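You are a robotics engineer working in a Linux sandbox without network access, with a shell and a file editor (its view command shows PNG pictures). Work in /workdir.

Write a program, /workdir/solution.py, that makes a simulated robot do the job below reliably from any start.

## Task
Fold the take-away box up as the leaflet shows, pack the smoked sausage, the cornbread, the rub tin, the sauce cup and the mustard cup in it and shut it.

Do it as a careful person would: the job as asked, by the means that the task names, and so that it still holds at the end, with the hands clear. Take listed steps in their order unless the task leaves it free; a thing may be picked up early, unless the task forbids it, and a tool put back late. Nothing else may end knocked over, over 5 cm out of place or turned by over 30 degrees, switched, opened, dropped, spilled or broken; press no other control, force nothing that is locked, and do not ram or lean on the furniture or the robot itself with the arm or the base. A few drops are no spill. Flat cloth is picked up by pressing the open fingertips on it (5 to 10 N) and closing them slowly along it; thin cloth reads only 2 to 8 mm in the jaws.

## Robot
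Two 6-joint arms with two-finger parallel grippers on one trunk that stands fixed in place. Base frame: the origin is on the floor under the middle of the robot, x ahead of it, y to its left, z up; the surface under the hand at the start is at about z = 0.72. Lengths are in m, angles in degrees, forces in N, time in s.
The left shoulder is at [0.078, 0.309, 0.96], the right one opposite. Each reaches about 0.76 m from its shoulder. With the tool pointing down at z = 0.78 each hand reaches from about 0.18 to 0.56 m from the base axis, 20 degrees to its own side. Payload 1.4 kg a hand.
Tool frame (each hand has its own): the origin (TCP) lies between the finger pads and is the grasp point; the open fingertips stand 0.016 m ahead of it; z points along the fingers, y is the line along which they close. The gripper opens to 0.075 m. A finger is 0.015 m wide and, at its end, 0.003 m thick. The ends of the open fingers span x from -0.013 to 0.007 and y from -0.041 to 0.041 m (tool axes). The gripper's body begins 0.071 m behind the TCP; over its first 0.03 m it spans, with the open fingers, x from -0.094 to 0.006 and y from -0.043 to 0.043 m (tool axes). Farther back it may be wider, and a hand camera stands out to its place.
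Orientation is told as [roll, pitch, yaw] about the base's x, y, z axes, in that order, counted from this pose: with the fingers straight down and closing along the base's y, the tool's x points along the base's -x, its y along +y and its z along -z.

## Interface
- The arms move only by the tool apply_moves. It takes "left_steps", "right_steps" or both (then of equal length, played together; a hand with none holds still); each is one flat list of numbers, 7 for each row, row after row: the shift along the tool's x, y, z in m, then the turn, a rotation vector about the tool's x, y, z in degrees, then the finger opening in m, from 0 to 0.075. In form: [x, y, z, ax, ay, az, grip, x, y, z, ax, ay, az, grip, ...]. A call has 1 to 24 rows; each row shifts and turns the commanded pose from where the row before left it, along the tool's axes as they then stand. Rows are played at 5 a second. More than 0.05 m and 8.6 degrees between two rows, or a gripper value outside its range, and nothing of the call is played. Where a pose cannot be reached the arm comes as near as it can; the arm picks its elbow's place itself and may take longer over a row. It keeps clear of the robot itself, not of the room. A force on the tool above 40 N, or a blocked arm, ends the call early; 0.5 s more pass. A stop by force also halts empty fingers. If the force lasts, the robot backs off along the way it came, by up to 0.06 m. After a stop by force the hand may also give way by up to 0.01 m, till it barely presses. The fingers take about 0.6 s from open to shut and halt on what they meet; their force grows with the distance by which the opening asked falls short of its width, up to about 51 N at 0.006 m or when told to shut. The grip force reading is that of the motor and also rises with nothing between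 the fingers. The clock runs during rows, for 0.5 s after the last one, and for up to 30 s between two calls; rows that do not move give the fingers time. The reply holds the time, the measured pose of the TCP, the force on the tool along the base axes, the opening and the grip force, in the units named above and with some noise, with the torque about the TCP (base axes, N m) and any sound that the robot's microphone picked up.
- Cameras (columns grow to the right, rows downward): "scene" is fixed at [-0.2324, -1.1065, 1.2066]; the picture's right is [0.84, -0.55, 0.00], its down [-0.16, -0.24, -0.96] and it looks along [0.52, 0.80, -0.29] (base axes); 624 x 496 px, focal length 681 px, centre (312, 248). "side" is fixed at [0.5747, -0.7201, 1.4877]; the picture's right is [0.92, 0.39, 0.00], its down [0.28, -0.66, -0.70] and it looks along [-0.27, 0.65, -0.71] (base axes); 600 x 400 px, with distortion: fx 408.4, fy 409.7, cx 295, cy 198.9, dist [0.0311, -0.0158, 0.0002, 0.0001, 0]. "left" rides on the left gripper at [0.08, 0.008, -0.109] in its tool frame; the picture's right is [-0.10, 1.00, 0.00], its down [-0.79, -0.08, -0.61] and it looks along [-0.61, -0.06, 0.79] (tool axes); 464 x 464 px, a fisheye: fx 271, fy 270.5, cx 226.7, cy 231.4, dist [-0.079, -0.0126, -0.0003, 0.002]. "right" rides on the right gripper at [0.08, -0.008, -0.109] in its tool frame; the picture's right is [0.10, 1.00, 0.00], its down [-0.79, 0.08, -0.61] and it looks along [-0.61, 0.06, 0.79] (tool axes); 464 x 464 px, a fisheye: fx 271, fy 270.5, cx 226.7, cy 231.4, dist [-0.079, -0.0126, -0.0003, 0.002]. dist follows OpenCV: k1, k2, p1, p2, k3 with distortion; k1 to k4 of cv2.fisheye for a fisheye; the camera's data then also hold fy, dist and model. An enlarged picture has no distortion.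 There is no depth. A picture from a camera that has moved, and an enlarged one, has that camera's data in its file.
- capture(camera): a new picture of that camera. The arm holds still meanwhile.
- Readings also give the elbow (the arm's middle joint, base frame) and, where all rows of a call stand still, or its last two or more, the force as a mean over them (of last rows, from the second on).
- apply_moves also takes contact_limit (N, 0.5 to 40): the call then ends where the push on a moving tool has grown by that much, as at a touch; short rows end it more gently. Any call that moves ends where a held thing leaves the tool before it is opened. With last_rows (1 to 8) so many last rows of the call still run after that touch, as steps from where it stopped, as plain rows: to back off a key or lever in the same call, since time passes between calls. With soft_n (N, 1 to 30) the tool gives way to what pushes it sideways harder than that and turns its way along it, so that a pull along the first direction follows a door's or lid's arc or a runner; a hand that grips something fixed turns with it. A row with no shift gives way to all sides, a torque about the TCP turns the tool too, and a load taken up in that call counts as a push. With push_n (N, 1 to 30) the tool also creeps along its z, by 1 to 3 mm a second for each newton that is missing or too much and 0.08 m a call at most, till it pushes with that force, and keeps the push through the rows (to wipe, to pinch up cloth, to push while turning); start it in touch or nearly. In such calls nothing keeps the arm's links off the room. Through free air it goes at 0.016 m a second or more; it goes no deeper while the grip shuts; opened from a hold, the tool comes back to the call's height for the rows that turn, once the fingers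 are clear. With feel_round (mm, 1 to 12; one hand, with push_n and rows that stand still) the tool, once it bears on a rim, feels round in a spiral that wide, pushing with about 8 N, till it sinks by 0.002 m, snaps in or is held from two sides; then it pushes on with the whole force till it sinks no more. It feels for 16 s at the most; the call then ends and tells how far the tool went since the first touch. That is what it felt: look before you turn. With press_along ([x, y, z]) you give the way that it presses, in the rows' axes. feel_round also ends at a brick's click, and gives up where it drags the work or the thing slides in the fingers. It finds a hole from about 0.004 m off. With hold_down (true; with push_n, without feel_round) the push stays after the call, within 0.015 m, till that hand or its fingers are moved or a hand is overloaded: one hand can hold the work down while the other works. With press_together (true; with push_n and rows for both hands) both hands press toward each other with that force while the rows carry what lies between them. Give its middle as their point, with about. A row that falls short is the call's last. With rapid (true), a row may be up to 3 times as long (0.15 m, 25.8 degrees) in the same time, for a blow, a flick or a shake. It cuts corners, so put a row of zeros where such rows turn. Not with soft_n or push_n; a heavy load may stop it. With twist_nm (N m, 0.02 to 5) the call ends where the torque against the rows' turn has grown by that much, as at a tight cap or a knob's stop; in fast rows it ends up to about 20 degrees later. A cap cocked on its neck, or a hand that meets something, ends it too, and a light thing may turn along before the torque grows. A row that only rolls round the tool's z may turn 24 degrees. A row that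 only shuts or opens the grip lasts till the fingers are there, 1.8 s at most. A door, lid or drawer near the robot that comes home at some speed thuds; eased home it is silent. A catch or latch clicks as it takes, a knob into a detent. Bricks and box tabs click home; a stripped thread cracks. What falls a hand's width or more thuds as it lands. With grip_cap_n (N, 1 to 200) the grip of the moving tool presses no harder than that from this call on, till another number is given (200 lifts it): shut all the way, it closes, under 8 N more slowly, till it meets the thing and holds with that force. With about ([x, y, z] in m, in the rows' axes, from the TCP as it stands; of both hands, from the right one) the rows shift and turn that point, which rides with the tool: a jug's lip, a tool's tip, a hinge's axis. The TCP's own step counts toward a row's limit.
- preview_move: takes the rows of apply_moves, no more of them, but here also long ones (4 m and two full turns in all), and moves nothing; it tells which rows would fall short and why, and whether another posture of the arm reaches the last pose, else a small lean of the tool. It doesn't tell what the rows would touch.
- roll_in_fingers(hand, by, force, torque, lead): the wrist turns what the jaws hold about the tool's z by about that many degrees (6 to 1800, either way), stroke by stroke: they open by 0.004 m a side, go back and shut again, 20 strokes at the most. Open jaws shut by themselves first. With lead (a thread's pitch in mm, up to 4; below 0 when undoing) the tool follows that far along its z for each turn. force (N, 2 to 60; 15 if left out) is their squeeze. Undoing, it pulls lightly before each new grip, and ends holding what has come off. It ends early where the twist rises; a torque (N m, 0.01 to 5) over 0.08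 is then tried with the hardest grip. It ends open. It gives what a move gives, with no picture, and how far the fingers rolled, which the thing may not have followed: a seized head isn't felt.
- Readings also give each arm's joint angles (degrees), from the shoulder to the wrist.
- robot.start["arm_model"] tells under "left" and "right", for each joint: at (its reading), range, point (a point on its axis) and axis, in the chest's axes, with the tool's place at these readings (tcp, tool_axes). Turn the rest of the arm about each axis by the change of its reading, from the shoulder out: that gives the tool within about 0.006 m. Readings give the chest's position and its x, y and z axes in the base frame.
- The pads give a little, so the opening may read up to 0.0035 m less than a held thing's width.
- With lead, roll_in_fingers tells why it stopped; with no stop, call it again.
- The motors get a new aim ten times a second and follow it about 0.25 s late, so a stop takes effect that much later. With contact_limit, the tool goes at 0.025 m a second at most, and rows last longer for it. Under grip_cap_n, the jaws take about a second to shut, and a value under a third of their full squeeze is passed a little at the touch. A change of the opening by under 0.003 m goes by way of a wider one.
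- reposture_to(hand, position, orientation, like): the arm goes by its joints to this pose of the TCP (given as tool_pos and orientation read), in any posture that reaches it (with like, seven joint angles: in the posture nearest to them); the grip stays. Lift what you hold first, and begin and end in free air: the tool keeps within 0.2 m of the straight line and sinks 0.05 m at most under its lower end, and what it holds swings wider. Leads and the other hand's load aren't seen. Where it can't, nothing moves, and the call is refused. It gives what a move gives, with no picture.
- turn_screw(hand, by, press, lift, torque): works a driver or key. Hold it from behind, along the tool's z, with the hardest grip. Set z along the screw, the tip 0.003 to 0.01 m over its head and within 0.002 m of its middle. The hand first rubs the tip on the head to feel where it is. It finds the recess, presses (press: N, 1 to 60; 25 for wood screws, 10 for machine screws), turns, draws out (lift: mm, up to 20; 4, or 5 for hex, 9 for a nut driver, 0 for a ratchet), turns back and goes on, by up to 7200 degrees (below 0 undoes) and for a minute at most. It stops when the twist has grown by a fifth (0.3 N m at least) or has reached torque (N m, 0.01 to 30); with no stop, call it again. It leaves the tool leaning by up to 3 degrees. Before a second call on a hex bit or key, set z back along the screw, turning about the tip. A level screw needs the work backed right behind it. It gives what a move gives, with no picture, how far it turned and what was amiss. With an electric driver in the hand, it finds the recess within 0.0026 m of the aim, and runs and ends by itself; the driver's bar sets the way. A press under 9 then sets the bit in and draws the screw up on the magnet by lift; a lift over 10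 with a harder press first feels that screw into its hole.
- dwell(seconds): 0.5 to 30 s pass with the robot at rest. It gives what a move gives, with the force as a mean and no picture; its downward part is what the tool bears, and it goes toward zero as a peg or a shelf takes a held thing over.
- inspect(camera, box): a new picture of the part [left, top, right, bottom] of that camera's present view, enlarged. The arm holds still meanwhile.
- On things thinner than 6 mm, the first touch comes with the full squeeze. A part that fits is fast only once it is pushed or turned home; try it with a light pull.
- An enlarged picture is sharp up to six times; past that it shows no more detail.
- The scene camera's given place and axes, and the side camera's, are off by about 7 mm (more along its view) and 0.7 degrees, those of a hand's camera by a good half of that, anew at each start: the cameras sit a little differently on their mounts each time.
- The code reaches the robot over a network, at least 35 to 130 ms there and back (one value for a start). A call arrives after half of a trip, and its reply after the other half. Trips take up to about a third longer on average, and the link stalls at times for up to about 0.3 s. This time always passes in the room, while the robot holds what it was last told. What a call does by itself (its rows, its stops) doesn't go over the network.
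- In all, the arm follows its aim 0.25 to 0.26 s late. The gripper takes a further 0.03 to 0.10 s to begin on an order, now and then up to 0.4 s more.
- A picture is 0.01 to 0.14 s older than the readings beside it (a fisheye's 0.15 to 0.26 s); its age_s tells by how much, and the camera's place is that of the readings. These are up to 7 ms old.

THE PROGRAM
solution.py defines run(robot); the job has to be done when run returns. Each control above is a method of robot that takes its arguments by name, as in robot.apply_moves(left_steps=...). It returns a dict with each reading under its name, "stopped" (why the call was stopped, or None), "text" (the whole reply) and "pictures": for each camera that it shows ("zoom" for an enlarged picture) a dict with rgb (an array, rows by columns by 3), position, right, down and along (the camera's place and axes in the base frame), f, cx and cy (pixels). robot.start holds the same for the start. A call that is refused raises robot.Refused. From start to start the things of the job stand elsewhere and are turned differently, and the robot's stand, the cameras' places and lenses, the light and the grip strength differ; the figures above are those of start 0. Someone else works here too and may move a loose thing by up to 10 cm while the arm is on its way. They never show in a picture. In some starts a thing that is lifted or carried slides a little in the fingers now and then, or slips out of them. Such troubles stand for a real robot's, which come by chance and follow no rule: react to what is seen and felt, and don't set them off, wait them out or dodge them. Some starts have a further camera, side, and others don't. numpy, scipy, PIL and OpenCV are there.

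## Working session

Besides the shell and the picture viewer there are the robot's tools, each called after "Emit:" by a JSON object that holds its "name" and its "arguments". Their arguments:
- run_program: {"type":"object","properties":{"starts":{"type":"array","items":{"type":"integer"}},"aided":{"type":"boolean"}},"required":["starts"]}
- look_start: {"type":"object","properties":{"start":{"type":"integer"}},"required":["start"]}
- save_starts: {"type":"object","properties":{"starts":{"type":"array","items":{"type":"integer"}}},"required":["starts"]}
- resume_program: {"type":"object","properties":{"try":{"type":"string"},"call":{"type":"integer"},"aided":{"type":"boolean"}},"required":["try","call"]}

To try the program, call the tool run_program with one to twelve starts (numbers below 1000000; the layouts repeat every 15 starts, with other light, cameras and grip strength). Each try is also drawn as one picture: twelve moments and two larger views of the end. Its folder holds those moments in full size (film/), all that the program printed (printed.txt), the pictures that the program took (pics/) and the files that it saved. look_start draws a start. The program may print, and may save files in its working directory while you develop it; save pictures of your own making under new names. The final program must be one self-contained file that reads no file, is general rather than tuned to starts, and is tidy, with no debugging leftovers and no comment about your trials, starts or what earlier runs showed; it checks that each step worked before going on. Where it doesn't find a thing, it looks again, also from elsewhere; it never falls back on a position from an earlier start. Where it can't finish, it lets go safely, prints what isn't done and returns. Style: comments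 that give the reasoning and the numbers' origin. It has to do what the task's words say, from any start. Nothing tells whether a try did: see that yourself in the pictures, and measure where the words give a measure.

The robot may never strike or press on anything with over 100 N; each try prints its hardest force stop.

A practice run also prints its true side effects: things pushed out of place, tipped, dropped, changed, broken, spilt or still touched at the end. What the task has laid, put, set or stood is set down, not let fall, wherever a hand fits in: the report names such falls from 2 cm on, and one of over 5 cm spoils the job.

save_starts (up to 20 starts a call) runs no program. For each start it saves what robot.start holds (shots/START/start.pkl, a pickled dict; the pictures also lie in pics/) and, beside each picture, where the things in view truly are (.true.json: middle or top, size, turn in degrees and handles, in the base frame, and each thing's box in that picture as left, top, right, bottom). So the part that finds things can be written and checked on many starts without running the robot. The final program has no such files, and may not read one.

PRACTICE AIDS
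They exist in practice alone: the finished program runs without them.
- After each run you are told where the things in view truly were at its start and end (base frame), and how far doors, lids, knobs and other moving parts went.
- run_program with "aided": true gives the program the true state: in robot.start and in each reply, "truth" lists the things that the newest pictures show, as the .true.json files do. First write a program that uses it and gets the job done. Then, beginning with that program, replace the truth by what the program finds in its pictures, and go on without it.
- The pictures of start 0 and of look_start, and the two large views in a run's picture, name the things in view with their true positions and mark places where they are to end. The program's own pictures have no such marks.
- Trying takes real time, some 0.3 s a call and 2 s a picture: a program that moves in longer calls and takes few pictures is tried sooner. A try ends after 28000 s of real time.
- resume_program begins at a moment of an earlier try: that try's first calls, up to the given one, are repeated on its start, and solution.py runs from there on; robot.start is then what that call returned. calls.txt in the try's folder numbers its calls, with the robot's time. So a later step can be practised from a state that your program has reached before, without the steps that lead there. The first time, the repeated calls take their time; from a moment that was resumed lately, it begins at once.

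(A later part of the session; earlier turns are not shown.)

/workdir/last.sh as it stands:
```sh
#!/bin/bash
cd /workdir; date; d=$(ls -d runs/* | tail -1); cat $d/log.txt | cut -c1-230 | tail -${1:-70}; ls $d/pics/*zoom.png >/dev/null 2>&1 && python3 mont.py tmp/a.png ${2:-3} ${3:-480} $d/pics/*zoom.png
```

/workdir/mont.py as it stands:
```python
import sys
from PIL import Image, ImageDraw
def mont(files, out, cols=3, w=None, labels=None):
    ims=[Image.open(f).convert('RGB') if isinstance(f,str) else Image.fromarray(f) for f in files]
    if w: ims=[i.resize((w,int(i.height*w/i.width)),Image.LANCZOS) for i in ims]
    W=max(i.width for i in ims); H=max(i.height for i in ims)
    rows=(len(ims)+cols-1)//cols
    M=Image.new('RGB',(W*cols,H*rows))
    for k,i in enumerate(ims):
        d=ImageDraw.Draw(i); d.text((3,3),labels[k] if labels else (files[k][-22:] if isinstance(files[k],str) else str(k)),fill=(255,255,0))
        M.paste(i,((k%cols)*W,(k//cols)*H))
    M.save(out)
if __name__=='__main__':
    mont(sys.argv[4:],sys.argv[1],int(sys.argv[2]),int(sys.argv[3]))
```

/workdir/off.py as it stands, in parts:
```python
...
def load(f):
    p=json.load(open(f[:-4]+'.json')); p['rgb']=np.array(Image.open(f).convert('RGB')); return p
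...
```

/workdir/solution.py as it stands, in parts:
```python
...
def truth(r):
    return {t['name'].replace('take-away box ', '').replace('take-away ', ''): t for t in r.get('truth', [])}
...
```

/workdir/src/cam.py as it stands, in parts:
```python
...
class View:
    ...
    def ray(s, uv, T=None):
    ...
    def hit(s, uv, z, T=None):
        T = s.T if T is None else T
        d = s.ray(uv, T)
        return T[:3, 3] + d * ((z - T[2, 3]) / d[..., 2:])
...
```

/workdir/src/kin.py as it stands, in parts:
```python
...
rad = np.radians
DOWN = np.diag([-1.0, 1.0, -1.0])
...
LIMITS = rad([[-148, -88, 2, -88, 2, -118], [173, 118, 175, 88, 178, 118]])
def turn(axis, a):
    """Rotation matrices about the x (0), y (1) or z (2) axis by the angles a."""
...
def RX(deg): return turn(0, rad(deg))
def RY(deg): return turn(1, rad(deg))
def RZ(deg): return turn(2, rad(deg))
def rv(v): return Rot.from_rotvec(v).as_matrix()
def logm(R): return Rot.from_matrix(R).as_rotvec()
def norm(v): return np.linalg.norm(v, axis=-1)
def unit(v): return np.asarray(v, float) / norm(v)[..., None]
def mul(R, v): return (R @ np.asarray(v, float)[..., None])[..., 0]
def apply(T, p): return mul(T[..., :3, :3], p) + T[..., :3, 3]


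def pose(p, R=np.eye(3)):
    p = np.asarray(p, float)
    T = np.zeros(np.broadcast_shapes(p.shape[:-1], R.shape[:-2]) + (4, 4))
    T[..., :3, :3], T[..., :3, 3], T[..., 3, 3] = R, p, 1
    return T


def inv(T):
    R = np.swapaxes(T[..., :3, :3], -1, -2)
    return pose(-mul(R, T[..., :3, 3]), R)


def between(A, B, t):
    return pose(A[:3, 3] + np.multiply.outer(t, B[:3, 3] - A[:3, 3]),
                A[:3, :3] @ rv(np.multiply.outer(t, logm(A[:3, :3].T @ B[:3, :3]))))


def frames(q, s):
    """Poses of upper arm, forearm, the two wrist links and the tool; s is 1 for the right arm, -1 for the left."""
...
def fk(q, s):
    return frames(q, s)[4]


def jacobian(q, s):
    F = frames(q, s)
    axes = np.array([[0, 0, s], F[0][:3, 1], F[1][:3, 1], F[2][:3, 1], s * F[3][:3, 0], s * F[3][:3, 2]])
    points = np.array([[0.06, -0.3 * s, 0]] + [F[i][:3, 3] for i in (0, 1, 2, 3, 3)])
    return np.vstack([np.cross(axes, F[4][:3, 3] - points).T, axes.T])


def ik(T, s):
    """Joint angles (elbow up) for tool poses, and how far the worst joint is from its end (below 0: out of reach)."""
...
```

```bash
cd /workdir
rm src/base.py src/motion.py
cat > src/arm.py <<'E'


# ---------------------------------------------------------------- driving the arms

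JOINTS = [0, 1, 3, 4, 5, 6]
PLAY = rad([0.42, 1.2, 0.9, 0.85, 0.9, 0.95])
SLACK = rad([0.22, 0.11, 0.0, 0.09, 0.19, 0.2])
BIAS = rad([0.0, -0.2, -0.1, 0.0, 0.0, 0.0])
STIFF = np.array([67, 67, 60, 11, 14, 8.5])
TIP = np.array([0.0, 0.0, 0.016])
OPEN = 0.075
UP = np.array([0.0, 0.0, 1.0])


class Trouble(Exception):
    """A step didn't work out."""


class Arm:
    """Plans in the joints' true angles and queues rows; Rig.run plays them."""

    def __init__(self, start, side):
        self.side, self.s = side, 1 if side == 'right' else -1
        self.off = np.zeros(6)
        self.qc = rad(start[side + '_joint angles'])[JOINTS]
        self.read(start)
        self.qd, self.dir = self.q.copy(), np.zeros(6)
        self.grip, self.push, self.at = OPEN, np.zeros(3), TIP
        self.rows = []

    def read(self, reply):
        if self.side + '_joint angles' not in reply:
            return
        self.qr = rad(reply[self.side + '_joint angles'])[JOINTS]
        self.qs = self.qr - SLACK * np.clip((self.qc - self.qr) / rad(0.4), -1, 1)
        self.width = reply[self.side + '_gripper_width']
        self.squeeze = reply[self.side + '_gripper_force']
        self.force = np.array(reply[self.side + '_ft_force'])

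    @property
    def q(self): return self.qs + self.off

    @property
    def T(self): return fk(self.q, self.s)

    @property
    def aim(self): return fk(self.qd, self.s)

    def bend(self, q, push, at):
        """How far the soft joints must be driven past q to press with that force at the tool's point `at`."""
        if not np.any(push):
            return 0
        return jacobian(q, self.s).T @ np.r_[push, np.cross(fk(q, self.s)[:3, :3] @ at, push)] / STIFF

    def follow(self, path, grip=None, push=None, at=None):
        """Queues joint angles row by row; opening and push glide to their new values on the way."""
        n = len(path)
        grips = np.linspace(self.grip, self.grip if grip is None else grip, n + 1)[1:]
        pushes = np.linspace(self.push, self.push if push is None else push, n + 1)[1:]
        self.at = self.at if at is None else at
        for q, self.grip, self.push in zip(path, grips, pushes):
            self.dir = np.clip(self.dir + (q - self.qd) / rad(0.15), -1, 1)
            self.qd = q
            self.rows.append((q - self.off + BIAS + (PLAY + SLACK) * self.dir + self.bend(q, self.push, self.at), self.grip))
        return self

    def line(self, T, v=0.15, w=38, n=None, **more):
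        A = self.aim
        n = n or int(5 * max(norm(T[:3, 3] - A[:3, 3]) / v, norm(logm(A[:3, :3].T @ T[:3, :3])) / rad(w))) + 1
        path, room = ik(between(A, T, np.arange(1, n + 1) / n), self.s)
        if room.min() < -0.03:
            raise Trouble('the %s arm cannot reach %s' % (self.side, T[:3, 3].round(3)))
        return self.follow(path, **more)

    def shift(self, d, **more):
        return self.line(pose(d) @ self.aim, **more)

    def stay(self, n=1, **more):
        return self.follow([self.qd] * n, **more)

    def swing(self, q, **more):
        F = fk(np.linspace(self.qd, q, 13), self.s)
        turns = norm(logm(np.swapaxes(F[:-1, :3, :3], 1, 2) @ F[1:, :3, :3]))
        n = int(12 * max(norm(np.diff(F[:, :3, 3], axis=0)).max() / 0.044, turns.max() / rad(7.6))) + 1
        return self.follow(np.linspace(self.qd, q, n + 1)[1:], **more)


class Rig:
    def __init__(self, robot):
        self.robot = robot
        self.arms = self.left, self.right = Arm(robot.start, 'left'), Arm(robot.start, 'right')

    def other(self, arm):
        return self.left if arm is self.right else self.right

    def call(self, name, **arguments):
        reply = getattr(self.robot, name)(**arguments)
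        for arm in self.arms:
            arm.read(reply)
        return reply

    def sync(self, arm, T):
        """Rows are steps from the last command, so the command is first set to a known pose."""
        q = ik(T, arm.s)[0]
        self.call('reposture_to', hand=arm.side, position=T[:3, 3].tolist(),
                  orientation=Rot.from_matrix(T[:3, :3] @ DOWN).as_euler('xyz', degrees=True).tolist(),
                  like=np.insert(np.degrees(q), 2, 0).tolist())
        arm.qc, arm.qd, arm.dir, arm.push, arm.rows = q, q + arm.off, np.zeros(6), np.zeros(3), []

    def run(self, **options):
        """Plays the queued rows of both arms together."""
        queues = {arm: arm.rows for arm in self.arms if arm.rows}
        steps = {arm: [] for arm in queues}
        for arm in queues:
            arm.rows = []
        for i in range(max(map(len, queues.values()), default=0)):
            legs = {}
            for arm, rows in queues.items():
                q, grip = rows[min(i, len(rows) - 1)]
                last = steps[arm][-1][1] if steps[arm] else arm.qc
                q = np.clip(q, LIMITS[0] + 0.005, LIMITS[1] - 0.005)
                legs[arm] = fk(last, arm.s), fk(q, arm.s), q, grip
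            # A row may go 0.05 m and 8.6 degrees (0.150 rad) at the most.
            k = 1 + int(max(max(norm(A[:3, 3] - B[:3, 3]) / 0.049, norm(logm(A[:3, :3].T @ B[:3, :3])) / 0.148)
                            for A, B, _, _ in legs.values()))
            for arm, (A, B, q, grip) in legs.items():
                P = between(A, B, np.linspace(0, 1, k + 1))
                for j, D in enumerate(inv(P[:-1]) @ P[1:]):
                    row = np.r_[D[:3, 3], np.degrees(logm(D[:3, :3])), np.clip(grip, 0, OPEN)]
                    steps[arm].append((row, q if j == k - 1 else ik(P[j + 1], arm.s)[0]))
        for i in range(0, max(map(len, steps.values()), default=0), 24):
            for arm, rows in steps.items():
                arm.qc = rows[i:i + 24][-1][1]
            reply = self.call('apply_moves', **options, **{arm.side + '_steps': np.concatenate([r for r, _ in rows[i:i + 24]]).tolist()
                                                           for arm, rows in steps.items()})
            if reply['stopped'] or 'out of reach' in reply['text']:
                raise Trouble('a move fell short: %s' % (reply['stopped'] or [l for l in reply['text'].split('\n') if 'reach' in l][0]))

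    def settle(self, *arms, tol=0.0012, tries=2):
        """Nudges each joint that friction has left short of its aim."""
        self.run()
        for _ in range(tries):
            for arm in arms:
                if norm(arm.aim[:3, 3] - arm.T[:3, 3]) > tol:
                    way = np.sign(arm.qd - arm.q) * (np.abs(arm.qd - arm.q) > rad(0.08))
                    lead = np.maximum((arm.qc + arm.off - arm.q - BIAS) * way, 0.85 * PLAY + SLACK)
                    arm.rows.append((np.where(way, arm.qd - arm.off + BIAS + way * lead, arm.qc), arm.grip))
                    arm.dir = np.where(way, way, arm.dir)
            self.run()
E
cat > src/box.py <<'E'


# ---------------------------------------------------------------- the box

# Box frame: origin on the table under the floor's middle, y toward the lid, x across. Panels are given as they
# lie in the flat blank: parent, a point on the crease, the way the panel extends from it, and its outline.
CARD = 0.003
PANELS = {'floor': (None, None, None, [(-.1015, -.089), (.1015, -.089), (.1015, .089), (-.1015, .089)])}
for name, parent, y0, y1, w0, w1 in (('front', 'floor', -.089, -.142, .102, .102), ('top', 'front', -.142, -.149, .0985, .0985),
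                                     ('inner', 'top', -.149, -.1997, .0985, .096), ('back', 'floor', .089, .142, .102, .102),
                                     ('lid', 'back', .142, .310, .097, .097), ('flap', 'lid', .310, .356, .095, .082)):
    PANELS[name] = (parent, (0, y0), (0, np.sign(y0)), [(-w0, y0), (w0, y0), (w1, y1), (-w1, y1)])
for x, tag in ((1, '+'), (-1, '-')):
    PANELS['side' + tag] = ('floor', (.1015 * x, 0), (x, 0), np.multiply([(.1015, -.0857), (.1545, -.0857), (.1545, .0857), (.1015, .0857)], (x, 1)))
    for y, end in ((-1, 'front ear'), (1, 'back ear')):
        PANELS[end + tag] = ('side' + tag, (.129 * x, .0857 * y), (0, y),
                             np.multiply([(.105, .0857), (.153, .0857), (.153, .126), (.141, .1455), (.105, .1455)], (x, y)))
    PANELS['wing' + tag] = ('lid', (.097 * x, .23), (x, 0), np.multiply(
        [(.097, .149), (.108, .152), (.122, .164), (.134, .18), (.142, .198), (.142, .286), (.097, .304)], (x, 1)))


def unfold(angles):
    """For each panel, the transform from its place in the flat blank to its place at these crease angles (degrees)."""
    T = {'floor': np.eye(4)}
    for name, (parent, point, out, _) in PANELS.items():
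        if parent:
            p = np.array([*point, CARD / 2])
            R = rv(rad(angles.get(name, 0)) * np.array([out[1], -out[0], 0.0]))
            T[name] = T[parent] @ pose(p - R @ p, R)
    return T


def slabs(B, angles, without=()):
    """The panels as (pose, half size) of cuboids in the base frame."""
    out = []
    for name, T in unfold(angles).items():
        if name not in without:
            low, high = np.min(PANELS[name][3], 0), np.max(PANELS[name][3], 0)
            out.append((B @ T @ pose([*(low + high) / 2, CARD / 2]), np.array([*(high - low) / 2, CARD / 2])))
    return out
E
cat > src/plan.py <<'E'


# ---------------------------------------------------------------- choosing postures

# The arm as balls: link (see frames), centre, radius, and which finger the ball rides on.
BALLS = np.array(
    [[4, x, f * y, z, r, f] for x, y, z, r in ((0, .002, .011, .005), (-.003, .003, -.002, .007), (0, .006, -.02, .008), (-.025, .006, -.023, .008),
                                              (-.003, .01, -.04, .011), (-.045, .01, -.04, .011), (-.007, .013, -.055, .014),
                                              (-.045, .013, -.057, .014), (-.082, .013, -.056, .014)) for f in (1, -1)]
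    + [[4, x, y, -.081, .018, 0] for x in (-.08, -.044, -.008) for y in (-.043, 0, .043)]
    + [[4, .088, 0, -.115, .018, 0], [4, .055, 0, -.11, .009, 0], [4, .025, 0, -.11, .01, 0],
       [3, 0, 0, .045, .032, 0], [3, 0, 0, 0, .03, 0], [2, -.035, 0, .068, .03, 0], [2, -.068, 0, .068, .034, 0], [2, 0, 0, 0, .046, 0],
       [1, 0, 0, .19, .031, 0], [1, 0, 0, .13, .034, 0], [1, -.012, 0, .07, .042, 0], [1, 0, 0, 0, .052, 0]])
RADII = BALLS[:, 4]
FINGERTIPS = 4
TABLE = 0.72
TRUNK = (pose([0, 0, 0.835]), np.array([0.162, 0.45, 0.035]))


def balls(q, s, width):
    F = np.stack(frames(q, s), -3)[..., BALLS[:, 0].astype(int), :, :]
    return apply(F, BALLS[:, 1:4] + np.multiply.outer(np.multiply.outer(width, BALLS[:, 5]), [0, 0.5, 0]))


def gaps(C, cuboids):
    """Each ball's distance from the nearest of the cuboids."""
    best = np.full(C.shape[:-1], 1.0)
    for T, half in cuboids:
        d = np.abs((C - T[:3, 3]) @ T[:3, :3]) - half
        best = np.minimum(best, norm(np.maximum(d, 0)) + np.minimum(d.max(-1), 0))
    return best - RADII


def body_gap(C):
    column = norm(np.stack([C[..., 0] - 0.06, np.abs(C[..., 1]) - 0.3, np.maximum(C[..., 2] - 0.99, 0)], -1)) - 0.07 - RADII
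    return np.minimum(gaps(C, [TRUNK]), column)[..., :-4].min(-1)


def arm_gap(C, D):
    d2 = (C * C).sum(-1)[..., :, None] + (D * D).sum(-1)[..., None, :] - 2 * C @ np.swapaxes(D, -1, -2)
    return (np.sqrt(np.maximum(d2, 0)) - RADII[:, None] - RADII).min((-1, -2))


def short(gap, least, ample):
    """Cost of a clearance: nothing when ample, 1 at the least that will do, steeply more below."""
    u = np.maximum((ample - gap) / (ample - least), 0)
    return u * u + 20 * np.maximum(u - 1, 0)


def attitudes(leans=(0, 12, 24, 36, 48), step=15):
    """Tool orientations: every spin about the fingers, leaning by these angles from straight down toward every side."""
    tilts = [rv(rad(lean) * np.array([np.cos(a), np.sin(a), 0])) for lean in leans
             for a in np.linspace(0, 2 * np.pi, min(16, 1 + int(lean * 0.6)), endpoint=False)]
    return (np.array(tilts)[:, None] @ RZ(np.arange(0, 360, step)) @ DOWN).reshape(-1, 3, 3)


def tip_at(p, R, at=TIP):
    return pose(p - mul(R, at), R)


class Plan:
    """One arm's way through some poses, with its cost."""

    def __init__(self, arm, T, q, C, cost, index):
        self.arm, self.T, self.q, self.C, self.cost, self.index = arm, T, q, C, cost, index


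def options(arm, T, width, cost=0.0, card=(), fixed=(), keep=40):
    """The best of the candidate ways T (way, step, 4, 4) for this arm. card holds the box's slabs at each step; the
    fingertips may touch those, and the table. fixed are things to keep well clear of."""
    q, room = ik(T, arm.s)
    room = room.min(1)
    index = np.flatnonzero((room > rad(2.5)) & (np.abs(np.diff(q, axis=1)).max((1, 2), initial=0) < 1.2))
    q = q[index]
    C = balls(q, arm.s, width)
    cost = np.broadcast_to(cost, len(T))[index] + short(room[index], rad(3), rad(14)) + short(body_gap(C).min(1), 0.018, 0.04)
    cost += short((C[..., 2] - RADII - TABLE)[..., FINGERTIPS:].min((1, 2)), 0.003, 0.01)
    cost += short(gaps(C, fixed).min((1, 2)), 0.008, 0.03)
    if len(card):
        near = np.min([gaps(C[:, i], cuboids) for i, cuboids in enumerate(card)], 0)
        cost += short(near[:, FINGERTIPS:FINGERTIPS + 4].min(1), -0.003, 0.004) + short(near[:, FINGERTIPS + 4:].min(1), 0.002, 0.015)
    return [Plan(arm, T[index[i]], q[i], C[i], cost[i], index[i]) for i in np.argsort(cost)[:keep]]


def effort(plan):
    """A slight cost for getting there, so that an arm doesn't swing round for nothing."""
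    return 0.12 * np.abs(plan.q[0] - plan.arm.qd).max()


def pair(first, second):
    """The two plans, one of each list, that go best together, and their cost."""
    best = (np.inf, None, None)
    if first and second:
        D = np.array([b.C for b in second])
        costs = np.array([b.cost + effort(b) for b in second])
        for a in first:
            if a.cost + costs.min() < best[0]:
                total = a.cost + effort(a) + costs + short(arm_gap(a.C, D).min(1), 0.018, 0.05)
                i = total.argmin()
                if total[i] < best[0]:
                    best = (total[i], a, second[i])
    return best


def route(arm, goal, cuboids, others, start=None):
    """Joint angles to swing through to the goal, clear of the cuboids, the table and the other arm's balls; else None."""
    start = arm.qd if start is None else start

    def slack(q):
        C = balls(q, arm.s, arm.grip)
        return np.minimum.reduce([gaps(C, cuboids).min(-1) - 0.015, (C[..., 2] - RADII).min(-1) - TABLE - 0.02,
                                  body_gap(C) - 0.025, arm_gap(C, others) - 0.025])

    need = min(0, slack(np.array([start, goal])).min() - 0.002)
    t = np.linspace(0, 1, 22)[:, None]
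    if slack(start + t * (goal - start)).min() >= need:
        return [goal]
    rng = np.random.default_rng(0)
    for spread in (0.15, 0.3, 0.55):
        via = start + rng.uniform(0.1, 0.9, (150, 1)) * (goal - start) + rng.normal(size=(150, 6)) * spread * [1, 0.7, 0.7, 1, 1, 1.5]
        via = np.clip(via, LIMITS[0] + 0.1, LIMITS[1] - 0.1)
        via = via[(slack(via) > 0) & (ik(fk(via, arm.s), arm.s)[1] > 0.05) & (np.abs(via[:, 4] - np.pi / 2) < 1.2)]
        for v in sorted(via, key=lambda v: norm(v - start) + norm(v - goal))[:50]:
            if slack(np.r_[start + t * (v - start), v + t * (goal - v)]).min() >= need:
                return [v, goal]
E
cat > mk.sh <<'E'
#!/bin/bash
cd /workdir; cat src/kin.py src/arm.py src/box.py src/plan.py src/job.py src/dev.py "$@" > solution.py
E
python3 - <<'E'
import json,glob
names=set()
for f in glob.glob('/workdir/shots/*/pics/*.true.json'):
    d=json.load(open(f)); d=d if isinstance(d,list) else d.get('things')
    names|={t['name'] for t in d}
print(sorted(names))
E
```

```text
['cornbread', 'mustard cup', 'rub tin', 'sauce board', 'sauce cup', 'serving board', 'smoked sausage', 'smoker lid', 'take-away box', 'take-away box back wall', 'take-away box front wall', 'take-away box inner wall', 'take-away box inside', 'take-away box left back ear', 'take-away box left front ear', 'take-away box left lid wing', 'take-away box left side', 'take-away box lid', 'take-away box lid flap', 'take-away box right back ear', 'take-away box right front ear', 'take-away box right lid wing', 'take-away box right side', 'take-away box wall top']
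```

```bash
cd /workdir && cat tmp/top.py off.py; ls shots/5/pics; python3 mont.py tmp/a.png 2 620 shots/5/pics/*.png
```

```text
import sys; sys.path.insert(0,'/workdir')
from off import *
ims=[]
xs=np.arange(0.95,0.05,-0.0036); ys=np.arange(0.8,-0.7,-0.0036)
G=np.stack([*np.meshgrid(xs,ys,indexing='ij'),np.full((len(xs),len(ys)),0.72)],-1)
for s in range(15):
    st=pickle.load(open(f'shots/{s}/start.pkl','rb')); acc=0; ws=0
    for c,p in st['pictures'].items():
        v=View(p); f=v.rgb.astype(np.float32); wood=((f[...,0]>f[...,2]*1.45)&(f[...,0]>70)).astype(np.float32)
        w=v.sample(G,wood*30+cv2.GaussianBlur((f.max(-1)>80).astype(np.float32),(0,0),2)+0.01)*(1 if v.model!='fisheye' else 0.05)
        w*=((G-v.T[:3,3])@v.T[:3,2]>0); acc=acc+v.sample(G)*w[...,None]; ws=ws+w
    im=(acc/(ws[...,None]+1e-6)).astype(np.uint8)
    px=lambda x,y:(int((0.8-y)/0.0036),int((0.95-x)/0.0036))
    for x in (0.2,0.3,0.4,0.5,0.6,0.7): cv2.line(im,px(x,0.8),px(x,0.74),(0,255,255),1); cv2.line(im,px(x,-0.64),px(x,-0.7),(0,255,255),1)
    for y in (.3,-.3): cv2.circle(im,px(.06,y),int(.48/.0036),(0,0,255),1)
    b=[t for f in glob.glob(f'shots/{s}/pics/*.true.json') for t in json.load(open(f))['things'] if t['name']=='take-away box'][0]
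    B=pose(b['centre'],rv([0,0,np.radians(b['yaw'])]))
    for poly in ([(-.1,-.089),(.1,-.089),(.1,.089),(-.1,.089)],[(-.098,-.2),(.098,-.2),(.098,-.145),(.154,-.145),(.154,.145),(.142,.29),(.09,.356),(-.09,.356),(-.142,.29),(-.154,.145),(-.154,-.145),(-.098,-.145)]):
        cv2.polylines(im,[np.array([px(*(B@[x,y,0,1])[:2]) for x,y in poly])],True,(255,0,0),1)
    ims.append(im)
mont(ims,'tmp/a.png',4)
import json, glob, pickle, sys
from PIL import Image
exec(open('/workdir/src/base.py').read()); exec(open('/workdir/src/cam.py').read())
np.set_printoptions(precision=4, suppress=True, linewidth=200)
def load(f):
    p=json.load(open(f[:-4]+'.json')); p['rgb']=np.array(Image.open(f).convert('RGB')); return p
from mont import mont
000_left.json
000_left.png
000_left.true.json
000_right.json
000_right.png
000_right.true.json
000_scene.json
000_scene.png
000_scene.true.json
000_side.json
000_side.png
000_side.true.json
```

View /workdir/tmp/a.png

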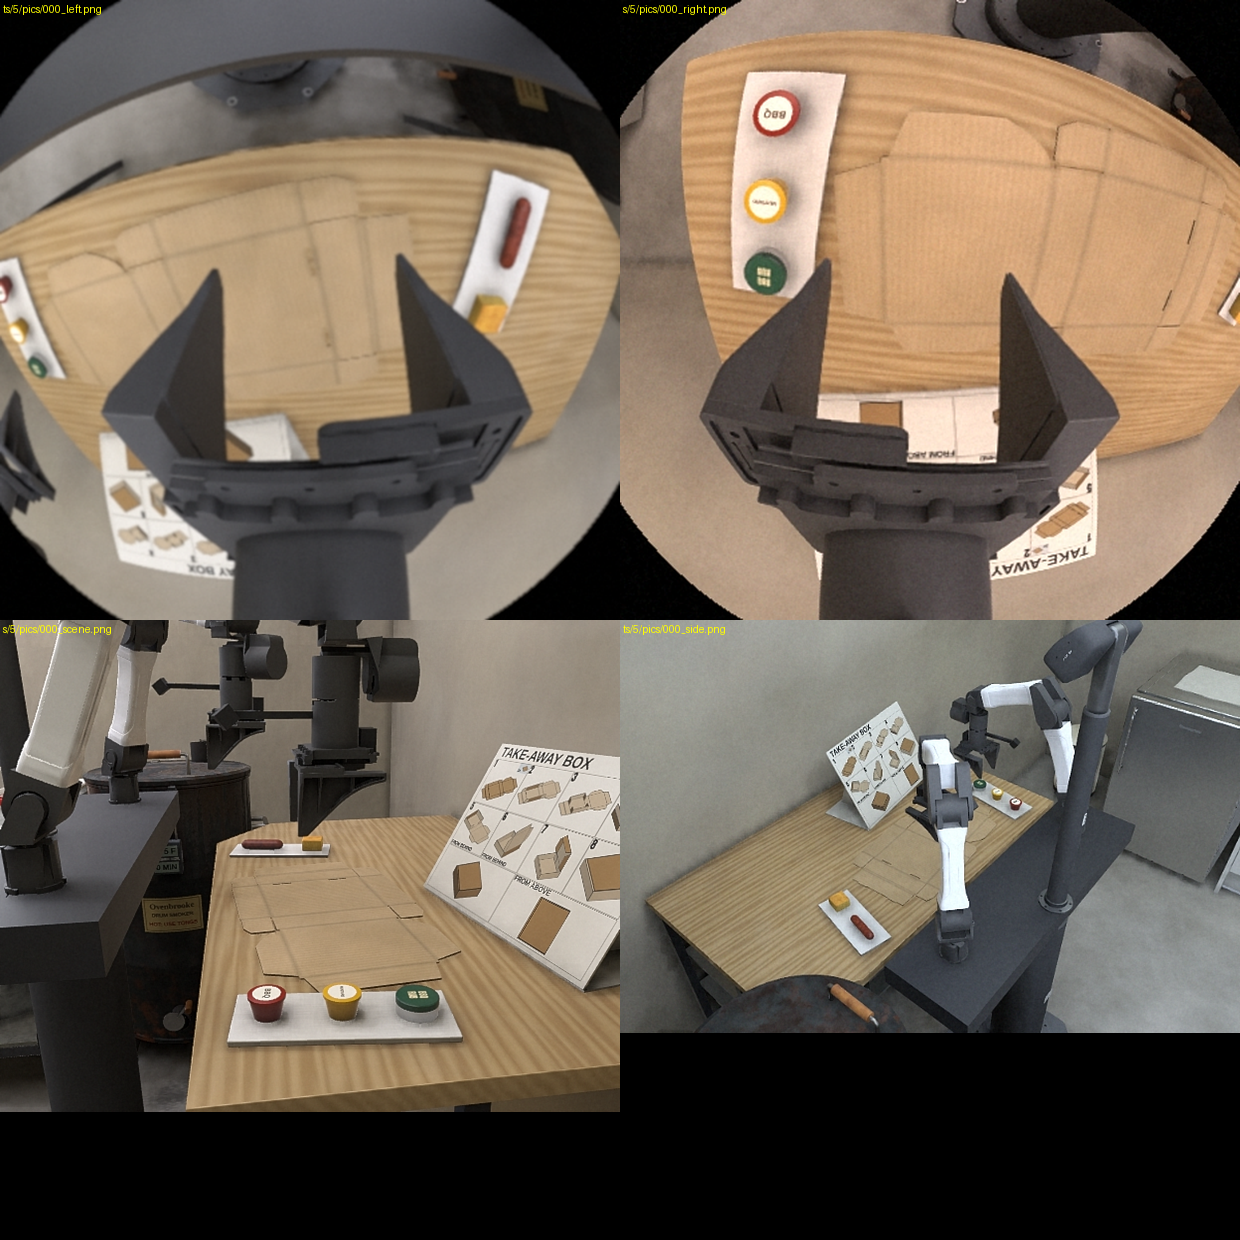

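```bash
cd /workdir && sed -i "s#src/base.py#src/kin.py#" off.py && python3 - <<'E'
from off import *
v=View(load('shots/5/pics/000_scene.png'))
a,b=v.hit([[425,268],[583,370]],0.725); print(a,b)
r=v.ray([499,124]); e=unit(b-a); t=((a-v.T[:3,3])@e)/(r@e); print(v.T[:3,3]+t*r)
E
cat > src/job.py <<'E'


# ---------------------------------------------------------------- folding

ATTITUDES = attitudes()
LEAN = np.degrees(np.arccos(np.clip(-ATTITUDES[:, 2, 2], -1, 1)))


class Job:
    def __init__(self, robot):
        self.rig = Rig(robot)
        self.B = np.eye(4)
        self.angles = {name: 0.0 for name in PANELS if name != 'floor'}
        self.fixed = []

    def card(self, without=(), **angles):
        return slabs(self.B, {**self.angles, **angles}, without)

    def home(self, arm):
        return ik(pose([0.33, -0.36 * arm.s, 0.93], DOWN), arm.s)[0]

    def travel(self, arm, goal, grip=None):
        """Queues a swing through free air; the other arm makes way if it has to."""
        other = self.rig.other(arm)
        things = self.card() + self.fixed
        way = route(arm, goal, things, balls(other.qd, other.s, other.grip))
        if way is None:
            raise Trouble('no free way for the %s arm' % arm.side)
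        for q in way:
            arm.swing(q, grip=grip)

    def bring(self, *plans, grips):
        """Takes the arms to the first poses of their plans."""
        rig = self.rig
        rig.run()
        things = self.card() + self.fixed
        now = {arm: balls(arm.qd, arm.s, arm.grip) for arm in rig.arms}
        goal = {plan.arm: plan.q[0] for plan in plans}
        grips = dict(zip(goal, grips))
        for arm in rig.arms:
            other = rig.other(arm)
            if arm not in goal and arm_gap(now[arm], plans[0].C).min() < 0.04:
                goal[arm] = self.home(arm)
        for order in ([*goal], [*goal][::-1]):
            where, ways = dict(now), []
            for arm in order:
                ways.append(route(arm, goal[arm], things, where[rig.other(arm)]) if arm_gap(balls(goal[arm], arm.s, OPEN), where[rig.other(arm)]) > 0.01 else None)
                where[arm] = balls(goal[arm], arm.s, grips.get(arm, arm.grip))
                if ways[-1] is None:
                    break
            else:
                for arm, way in zip(order, ways):
                    for q in way:
                        arm.swing(q, grip=grips.get(arm))
                    rig.run()
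                return
        for arm in rig.arms:
            self.travel(arm, self.home(arm))
            rig.run()
        for plan in plans:
            self.travel(plan.arm, plan.q[0], grips[plan.arm])
            rig.run()

    def hinge(self, name, **angles):
        """Frame of a crease: origin on it, x along the parent panel outward, z the parent's inner normal, y along it."""
        parent, point, out, _ = PANELS[name]
        return self.B @ unfold({**self.angles, **angles})[parent] @ pose([*point, CARD / 2], turn(2, np.arctan2(out[1], out[0])))

    def pinch_up(self, name, reach, rolls=(24,)):
        """Lifts a flat panel with one hand: one fingertip pins the card inside the crease, the other squeezes
        the panel's cut edge and takes it along as the hand rolls."""
        H = self.hinge(name)
        inside = reach + 0.008 - OPEN
        ways, costs, marks = [], [], []
        for along in (0, -0.03, 0.03):
            for lean in (0, -12, 12, -24, 24, -36, 36):
                for side in (1, -1):
                    R = H[:3, :3] @ RY(-np.array([0, 0, rolls[-1]])) @ RX(lean) @ RZ(90 * side) @ DOWN
                    at = TIP + [0, side * OPEN / 2, 0]
                    ways.append(tip_at(apply(H, [[inside, along, h] for h in (0.07, 0, 0)]), R, at))
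                    costs.append((lean / 30) ** 2 + abs(along) * 5)
                    marks.append(side)
        plans = [p for arm in self.rig.arms for p in options(arm, np.array(ways), OPEN, np.array(costs), [self.card()] * 3, self.fixed)]
        plan = min(plans, key=lambda p: p.cost + effort(p))
        log('pinch', plan.arm.side, plan.cost, plan.index)
        arm, side = plan.arm, marks[plan.index]
        self.bring(plan, grips=[OPEN])
        inner = TIP + [0, side * OPEN / 2, 0]
        spot, R = apply(plan.T[1], inner), plan.T[1][:3, :3]
        for roll in rolls:
            arm.line(pose(0.012 * UP) @ plan.T[1])
            self.rig.settle(arm)
            arm.line(tip_at(spot, rv(rad(2) * H[:3, 1]) @ R, inner), v=0.04).stay(2, push=-14 * UP, at=TIP + 0.3 * (inner - TIP))
            self.rig.run()
            self.note('pressed', arm)
            arm.grip = 0
            arm.stay(4, push=-22 * UP, at=TIP + 0.8 * (inner - TIP))
            self.rig.run(grip_cap_n=14)
            self.note('shut', arm)
            at = TIP + [0, side * arm.width / 2, 0]
            spot = apply(arm.aim, at)
            for a in np.linspace(0, roll, 9)[1:]:
                arm.line(tip_at(spot, rv(-rad(a) * H[:3, 1]) @ R, at), n=1, at=at)
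            self.rig.run()
            self.note('rolled', arm)
            arm.grip = OPEN
            arm.stay(2, push=np.zeros(3)).shift(0.012 * UP + 0.008 * H[:3, 0])
            self.rig.run(grip_cap_n=200)
            self.note('off', arm)
        arm.line(plan.T[0])
        self.rig.run()

    def holds(self, arm, spots, card, steps):
        """Ways to pin the floor with both open fingertips."""
        R = self.B[:3, :3] @ RZ(np.arange(0, 360, 15))[:, None] @ RY([0, 15, -15, 30, -30, 45, -45]) @ DOWN
        R = R.reshape(-1, 3, 3)
        p = apply(self.B, [[[*spot, h] for h in (0.085, CARD)] for spot in spots])
        T = tip_at(p[:, None], R[None, :, None]).reshape(-1, 2, 4, 4)
        cost = np.tile(0.5 * (1 - R[:, 2, 2] ** 2), len(spots))
        plans = options(arm, T, OPEN, cost, [[], card], self.fixed, keep=150)
        for plan in plans:
            plan.C = plan.C[[1] * steps]
        return plans

    def press(self, plan, force=18):
        plan.arm.line(pose(0.01 * UP) @ plan.T[1]).line(plan.T[1], v=0.04).stay(3, push=-force * UP, at=TIP)

    def lift(self, plan):
        plan.arm.stay(2, push=np.zeros(3)).line(plan.T[0])
E
cat > src/dev.py <<'E'


import pickle, traceback, time
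np.set_printoptions(precision=4, suppress=True, linewidth=200)
_LOG = open('log.txt', 'w')
def log(*a):
    print(*a, file=_LOG); _LOG.flush()
TN = {'front wall':'front','wall top':'top','inner wall':'inner','back wall':'back','lid':'lid','lid flap':'flap'}
for _w,_t in (('right','+'),('left','-')):
    TN.update({_w+' side':'side'+_t,_w+' front ear':'front ear'+_t,_w+' back ear':'back ear'+_t,_w+' lid wing':'wing'+_t})
class Spy:
    def __init__(s, robot):
        s.r=robot; s.start=robot.start; s.Refused=robot.Refused; s.n=0; s.truth={}; s.fresh={}; s.heard=[]; s.take(robot.start)
    def take(s, r):
        s.last=r
        if 'truth' in r:
            s.fresh={t['name'].replace('take-away box ','').replace('take-away ',''):t for t in r['truth']}; s.truth.update(s.fresh)
        s.heard+=[l for l in r.get('text','').split('\n') if any(w in l for w in ('sound','click','heard','thud','microphone'))]
    def __getattr__(s, name):
        def f(**a):
            r=getattr(s.r,name)(**a); s.n+=1; s.take(r); return r
        return f
def true_B(job):
    b=job.rig.robot.truth['box']; return pose([*b['centre'][:2],.72],RZ(b['yaw']))
def true_angles(job):
    return {TN[n]:t['now'] for n,t in job.rig.robot.truth.items() if n in TN}
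def sync_truth(job):
    job.B=true_B(job); job.angles.update(true_angles(job))
def note(job, tag='', *arms):
    sp=job.rig.robot; B=true_B(job); o=[]; mm=lambda v:','.join('%.0f'%(x*1e3) for x in v)
    for a in arms:
        T=inv(B)@a.T; c=apply(T,TIP); h=T[:3,1]*a.width/2
        o.append('%s %s e %s F %s w%.0f g%.0f'%(a.side[0],mm(c) if a.width<.012 else mm(c-h)+'/'+mm(c+h),mm(c-apply(inv(B)@a.aim,TIP)),mm(B[:3,:3].T@a.force/1e3),a.width*1e3,a.squeeze))
    b=sp.truth['box']; d=inv(job.B)@B
    ang={TN[n]:t['now'] for n,t in sp.fresh.items() if n in TN}; seen=job.__dict__.setdefault('_seen',{})
    ch={n:v for n,v in ang.items() if abs(v-seen.get(n,0))>.9}; seen.update(ch)
    log(sp.n,tag,'|',*o,'|',' '.join('%s=%.0f'%(n.replace(' ear','E'),v) for n,v in ch.items()),'| dB %s %.0f'%(mm(d[:2,3]),np.degrees(logm(d[:3,:3])[2]))+(' z%.0f t%.0f'%((b['centre'][2]-.721)*1e3,b['tilt']) if b['tilt']>0 or b['centre'][2]>.7225 else '')+('' if 'box' in sp.fresh else ' stale'),*sp.heard); sp.heard=[]
Job.note=note
def snap(job, p=(0,0,0.03), half=0.13, cam='scene'):
    job.rig.run()
    c=job.rig.robot.start['pictures'][cam]; d=apply(job.B,p)-c['position']; z=d@c['along']
    u,v=c['cx']+c['f']*(d@c['right'])/z,c['cy']+c['f']*(d@c['down'])/z; h=c['f']*half/z
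    H,W=c['rgb'].shape[:2]; hw=h*W/H; u=np.clip(u,hw,W-hw); v=np.clip(v,h,H-h)
    return job.rig.call('inspect',camera=cam,box=[int(u-hw),int(v-h),int(u+hw),int(v+h)])
def setup5(robot):
    job=Job(Spy(robot)); rig=job.rig; L,R=rig.arms
    R.off=rad([-0.38,0.81,0.08,1.16,0.01,-0.18]); L.off=rad([-0.8,-0.34,1.51,1.82,-0.41,-0.89])
    for a in rig.arms: rig.sync(a,fk(job.home(a),a.s))
    sync_truth(job)
    for n in ('serving board','sauce board'):
        c,yaw,size={'serving board':([.405,.308,.735],78,[.05,.115,.018]),'sauce board':([.416,-.437,.735],-97,[.04,.125,.02])}[n]
        job.fixed.append((pose(c,RZ(yaw)),np.array(size)))
    job.fixed.append((pose([.665,-.18,.72],RZ(LEAF_YAW)@RY(30))@pose([.05,0,.13]),np.array([.05,.16,.13])))
    return job,rig,L,R
LEAF_YAW=0
def run(robot):
    try: main(robot)
    except Exception: log(traceback.format_exc()[-900:])
E
```

```text
[ 0.6655 -0.0022  0.725 ] [ 0.7324 -0.4031  0.725 ]
[0.7962 0.0196 0.9871]
```

```bash
cd /workdir && sed -i "s/job.fixed.append((pose(\[.665,-.18,.72\],RZ(LEAF_YAW)@RY(30))@pose(\[.05,0,.13\]),np.array(\[.05,.16,.13\])))/job.fixed.append((pose([.699,-.203,.725],RZ(9.5)@RY(27))@pose([.05,0,.145]),np.array([.05,.205,.145])))/; /^LEAF_YAW/d" src/dev.py && cat >> src/job.py <<'E'

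    def sweep(self, H, R, reach, angles, along=0.0, overlap=0.012):
        """Tool poses (one row of them for each orientation R) at which the shut fingertips have pushed a panel of
        that reach round its crease H to these angles: the finger's flank leads the edge, later its tip the face."""
        local = H[:3, :3].T @ R
        upward = np.arctan2(-local[:, 2, 2], -local[:, 0, 2])[:, None]
        a = rad(angles)
        b = np.maximum(a, upward)
        ray = lambda a: np.stack([np.cos(a), 0 * a, np.sin(a)], -1)
        out = ray(b - np.pi / 2)
        stand_off = CARD / 2 + np.abs(out @ local[..., :2]) @ [0.0065, 0.004]
        p = reach * ray(a) - overlap * ray(b) + stand_off[..., None] * out + [0, along, 0]
        return tip_at(apply(H, p), R[:, None])

    def fold_side(self, tag, end=172):
        name, x = 'side' + tag, 1 if tag == '+' else -1
        H, reach = self.hinge(name), 0.053
        first = self.angles[name]
        angles = np.linspace(first, end, 9)
        local = H[:3, :3].T @ ATTITUDES
        # The flank that meets the edge mustn't overhang it: the fingers' backs slope by 14 degrees, their webs by 45.
        overhang = np.degrees(np.arctan2(local[:, 0, 2], -local[:, 2, 2])) + 14 * np.abs(local[:, 0, 1]) + 45 * np.maximum(local[:, 0, 0], 0)
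        use = overhang < 20
        R, cost = ATTITUDES[use], (LEAN[use] / 60) ** 2 + np.maximum(overhang[use] + 5, 0) / 25
        card = [self.card(**{name: a}) for a in (first, first, *angles)]
        best = (np.inf,)
        for arm in self.rig.arms:
            strokes = []
            for along in (0, 0.035, -0.035):
                T = self.sweep(H, R, reach, angles, along)
                T[:, 0, 2, 3] += np.maximum(0, TABLE + 0.005 - apply(T[:, 0], TIP)[:, 2])
                ready = pose(0.01 * H[:3, 0]) @ T[:, :1]
                T = np.concatenate([pose(0.075 * UP) @ ready, ready, T], 1)
                strokes += options(arm, T, 0.0, cost + abs(along) * 8, card, self.fixed, keep=25)
            spots = [(-x * d, y) for d in (0.0, 0.035) for y in (-0.045, 0, 0.045)]
            holds = self.holds(self.rig.other(arm), spots, self.card(**{name: 175}), 11)
            best = min(best, pair(strokes, holds), key=lambda b: b[0])
        cost, stroke, hold = best
        log('side', tag, stroke.arm.side, cost, stroke.cost, hold.cost, (self.B[:3, :3].T @ stroke.T[0][:3, :3]).T[1:].round(2).tolist())
        self.bring(hold, stroke, grips=[OPEN, 0.0])
        arm, R = stroke.arm, stroke.T[0][:3, :3]
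        along = apply(inv(H) @ stroke.T[2], TIP)[1]
        self.press(hold)
        arm.line(stroke.T[1])
        self.rig.settle(arm)
        self.note('ready', arm, hold.arm)
        return H, stroke, hold, along
E
cat > t8.py <<'E'
def main(robot):
    job,rig,L,R=setup5(robot)
    for tag in '+-':
        name='side'+tag
        t0=time.process_time(); job.pinch_up(name,0.053,(24,24)); snap(job); sync_truth(job)
        H,stroke,hold,along=job.fold_side(tag); arm=stroke.arm; Rr=stroke.T[0][:3,:3]; log('cpu',time.process_time()-t0)
        snap(job)
        for end in ((90,135,175) if tag=='+' else (175,)):
            a0=true_angles(job)[name]
            A=np.arange(a0,end+7,7.5); A[-1]=end
            T=job.sweep(H,Rr[None],.053,A,along)[0]
            for i,(a,t) in enumerate(zip(A,T)):
                d=H[:3,:3]@[np.cos(rad(a)),0,np.sin(rad(a))]
                arm.line(t,n=1+(i==0),push=-d*3*(a<70))
                if i%4==3: rig.run(); job.note('a%.0f'%a,arm)
            rig.run(); job.note('end %d'%end,arm,hold.arm); snap(job)
            if end==175:
                arm.stay(3,push=-6*UP); rig.run(); job.note('press',arm)
                rig.call('dwell',seconds=3); job.note('dwell',arm); arm.stay(1,push=np.zeros(3))
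            A=np.arange(end,.5*(end-12)-25,-12)
            for t in job.sweep(H,Rr[None],.053,A,along)[0]: arm.line(t,n=1)
            rig.run(); job.note('back',arm); rig.call('dwell',seconds=3); job.note('dwell',arm)
        arm.shift(.07*UP); job.lift(hold); rig.run(); snap(job); job.note('done'); sync_truth(job)
E
./mk.sh t8.py
```

```text
(no output)
```

Emit:
{"name": "run_program", "arguments": {"starts": [5], "aided": true}}

```text
start 5: the program ran to its end; ended at 14 s after 9 calls; force stops 1, the hardest at 40 N; side effects: sampler is still touched; picture: runs/018_start5/film.png
truly, at the start (base frame, m): take-away box middle [0.45, -0.016, 0.721], turned -175.0 degrees; smoked sausage middle [0.361, 0.318, 0.739], turned 168.0 degrees; take-away box inside top [0.45, -0.018, 0.723], turned -175.0 degrees; cornbread middle [0.479, 0.293, 0.741], turned 78.0 degrees; rub tin middle [0.501, -0.447, 0.739], turned -97.0 degrees; sauce cup middle [0.332, -0.426, 0.742], turned -97.0 degrees; mustard cup middle [0.416, -0.437, 0.742], turned -97.0 degrees; take-away box right lid wing middle [0.352, -0.255, 0.721], turned to 0.0 degrees (shut 90.0, open 0.0); take-away box lid flap middle [0.478, -0.347, 0.721], turned to 0.0 degrees (shut 90.0, open 0.0); take-away box lid middle [0.469, -0.242, 0.721], turned to 0.0 degrees (shut 90.0, open 0.0); sauce board middle [0.416, -0.437, 0.724], turned -97.0 degrees; take-away box right front ear middle [0.313, 0.087, 0.721], turned to -0.0 degrees (shut 90.0, open 0.0); take-away box right back ear middle [0.332, -0.142, 0.721], turned to 0.0 degrees (shut 90.0, open 0.0); take-away box right side middle [0.322, -0.027, 0.721], turned to 0.0 degrees (shut 90.0, open 0.0); take-away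 box back wall middle [0.46, -0.132, 0.721], turned to -0.0 degrees (shut 90.0, open 0.0); take-away box left lid wing middle [0.587, -0.235, 0.721], turned to 0.0 degrees (shut 90.0, open 0.0)
truly, at the end (base frame, m): take-away box middle [0.449, -0.017, 0.721], turned -175.0 degrees; smoked sausage middle [0.361, 0.318, 0.739], turned 168.0 degrees; take-away box inside top [0.449, -0.018, 0.723], turned -175.0 degrees; cornbread middle [0.479, 0.293, 0.741], turned 78.0 degrees; rub tin middle [0.501, -0.447, 0.739], turned -97.0 degrees; sauce cup middle [0.332, -0.426, 0.742], turned -97.0 degrees; mustard cup middle [0.416, -0.437, 0.742], turned -97.0 degrees; take-away box right side middle [0.321, -0.027, 0.727], turned to 11.3 degrees (shut 90.0, open 0.0); take-away box right back ear middle [0.331, -0.142, 0.727], turned to 0.0 degrees (shut 90.0, open 0.0); take-away box right front ear middle [0.312, 0.087, 0.727], turned to 0.0 degrees (shut 90.0, open 0.0); take-away box back wall middle [0.458, -0.132, 0.722], turned to 0.1 degrees (shut 90.0, open 0.0); take-away box front wall middle [0.439, 0.099, 0.722], turned to 0.5 degrees (shut 90.0, open 0.0); take-away box wall top middle [0.436, 0.129, 0.722], turned to -0.0 degrees (shut 90.0, open 0.0); take-away box inner wall middle [0.434, 0.158, 0.722], turned to -0.0 degrees (shut 90.0, open 0.0); serving board middle [0.405, 0.308, 0.725], turned 78.0 degrees; take-away box right lid wing middle [0.351, -0.255, 0.722], turned to 0.0 degrees (shut 90.0, open 0.0)
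truly, parts that move: take-away box right lid wing turns from 90 (shut) to 0 (open) degrees: 0 at the start, 0 to 0 on the way, 0 at the end; take-away box lid flap turns from 90 (shut) to 0 (open) degrees: 0 at the start, 0 to 0 on the way, 0 at the end; take-away box lid turns from 90 (shut) to 0 (open) degrees: 0 at the start, 0 to 0 on the way, 0 at the end; take-away box right front ear turns from 90 (shut) to 0 (open) degrees: -0 at the start, -0 to -0 on the way, 0 at the end; take-away box right back ear turns from 90 (shut) to 0 (open) degrees: 0 at the start, 0 to 0 on the way, 0 at the end; take-away box right side turns from 90 (shut) to 0 (open) degrees: 0 at the start, 0 to 11.3 on the way, 11.3 at the end; take-away box back wall turns from 90 (shut) to 0 (open) degrees: -0 at the start, -0 to 0.1 on the way, 0.1 at the end; take-away box left lid wing turns from 90 (shut) to 0 (open) degrees: 0 at the start, 0 to 0 on the way, 0 at the end
```

```bash
cd /workdir && ./last.sh 90 4 380
```

```text
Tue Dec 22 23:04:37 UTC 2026
pinch right 0.0 1
7 pressed | r 93,1,-0/168,2,-3 e 6,2,-2 F 0,-0,17 w75 g0 |  | dB 0,0 0
8 shut | r 96,4,-3/165,4,-5 e 8,5,-4 F -2,-2,27 w69 g8 |  | dB 2,1 0
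Traceback (most recent call last):
  File "solution.py", line 638, in run
    try: main(robot)
         ~~~~^^^^^^^
  File "solution.py", line 644, in main
    t0=time.process_time(); job.pinch_up(name,0.053,(24,24)); snap(job); sync_truth(job)
                            ~~~~~~~~~~~~^^^^^^^^^^^^^^^^^^^^
  File "solution.py", line 510, in pinch_up
    self.rig.run()
    ~~~~~~~~~~~~^^
  File "solution.py", line 229, in run
    raise Trouble('a move fell short: %s' % (reply['stopped'] or [l for l in reply['text'].split('\n') if 'reach' in l][0]))
<run_path>.Trouble: a move fell short: stopped in row 8 (right hand): the force on the tool passed its limit at 40 N (the readings are from after the stop); the commanded pose is now the measured one
```

View /workdir/runs/018_start5/film.png

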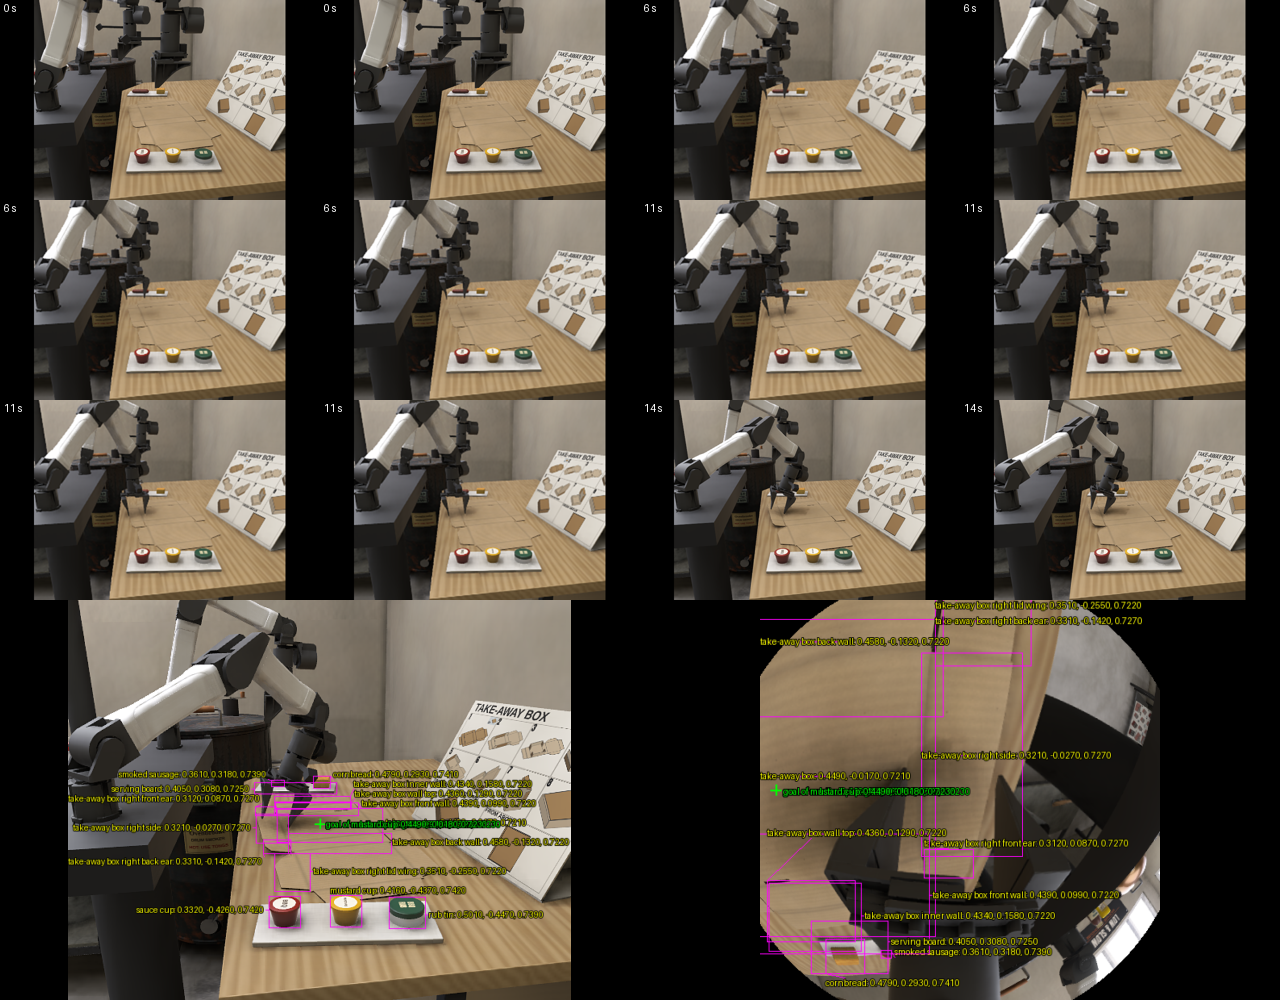

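```bash
cd /workdir && cat runs/018_start5/calls.txt; ls runs/018_start5 runs/018_start5/film
```

```text
1 1.4 s reposture_to
2 2.4 s reposture_to
3 5.7 s apply_moves
4 6.7 s apply_moves
5 7.5 s apply_moves
6 8.3 s apply_moves
7 9.6 s apply_moves
8 11.0 s apply_moves
9 13.9 s apply_moves
runs/018_start5:
calls.txt
film
film.png
log.txt
pics
printed.txt
solution.py

runs/018_start5/film:
00_0s.png
01_0s.png
02_6s.png
03_6s.png
04_6s.png
05_6s.png
06_11s.png
07_11s.png
08_11s.png
09_11s.png
10_14s.png
11_14s.png
```

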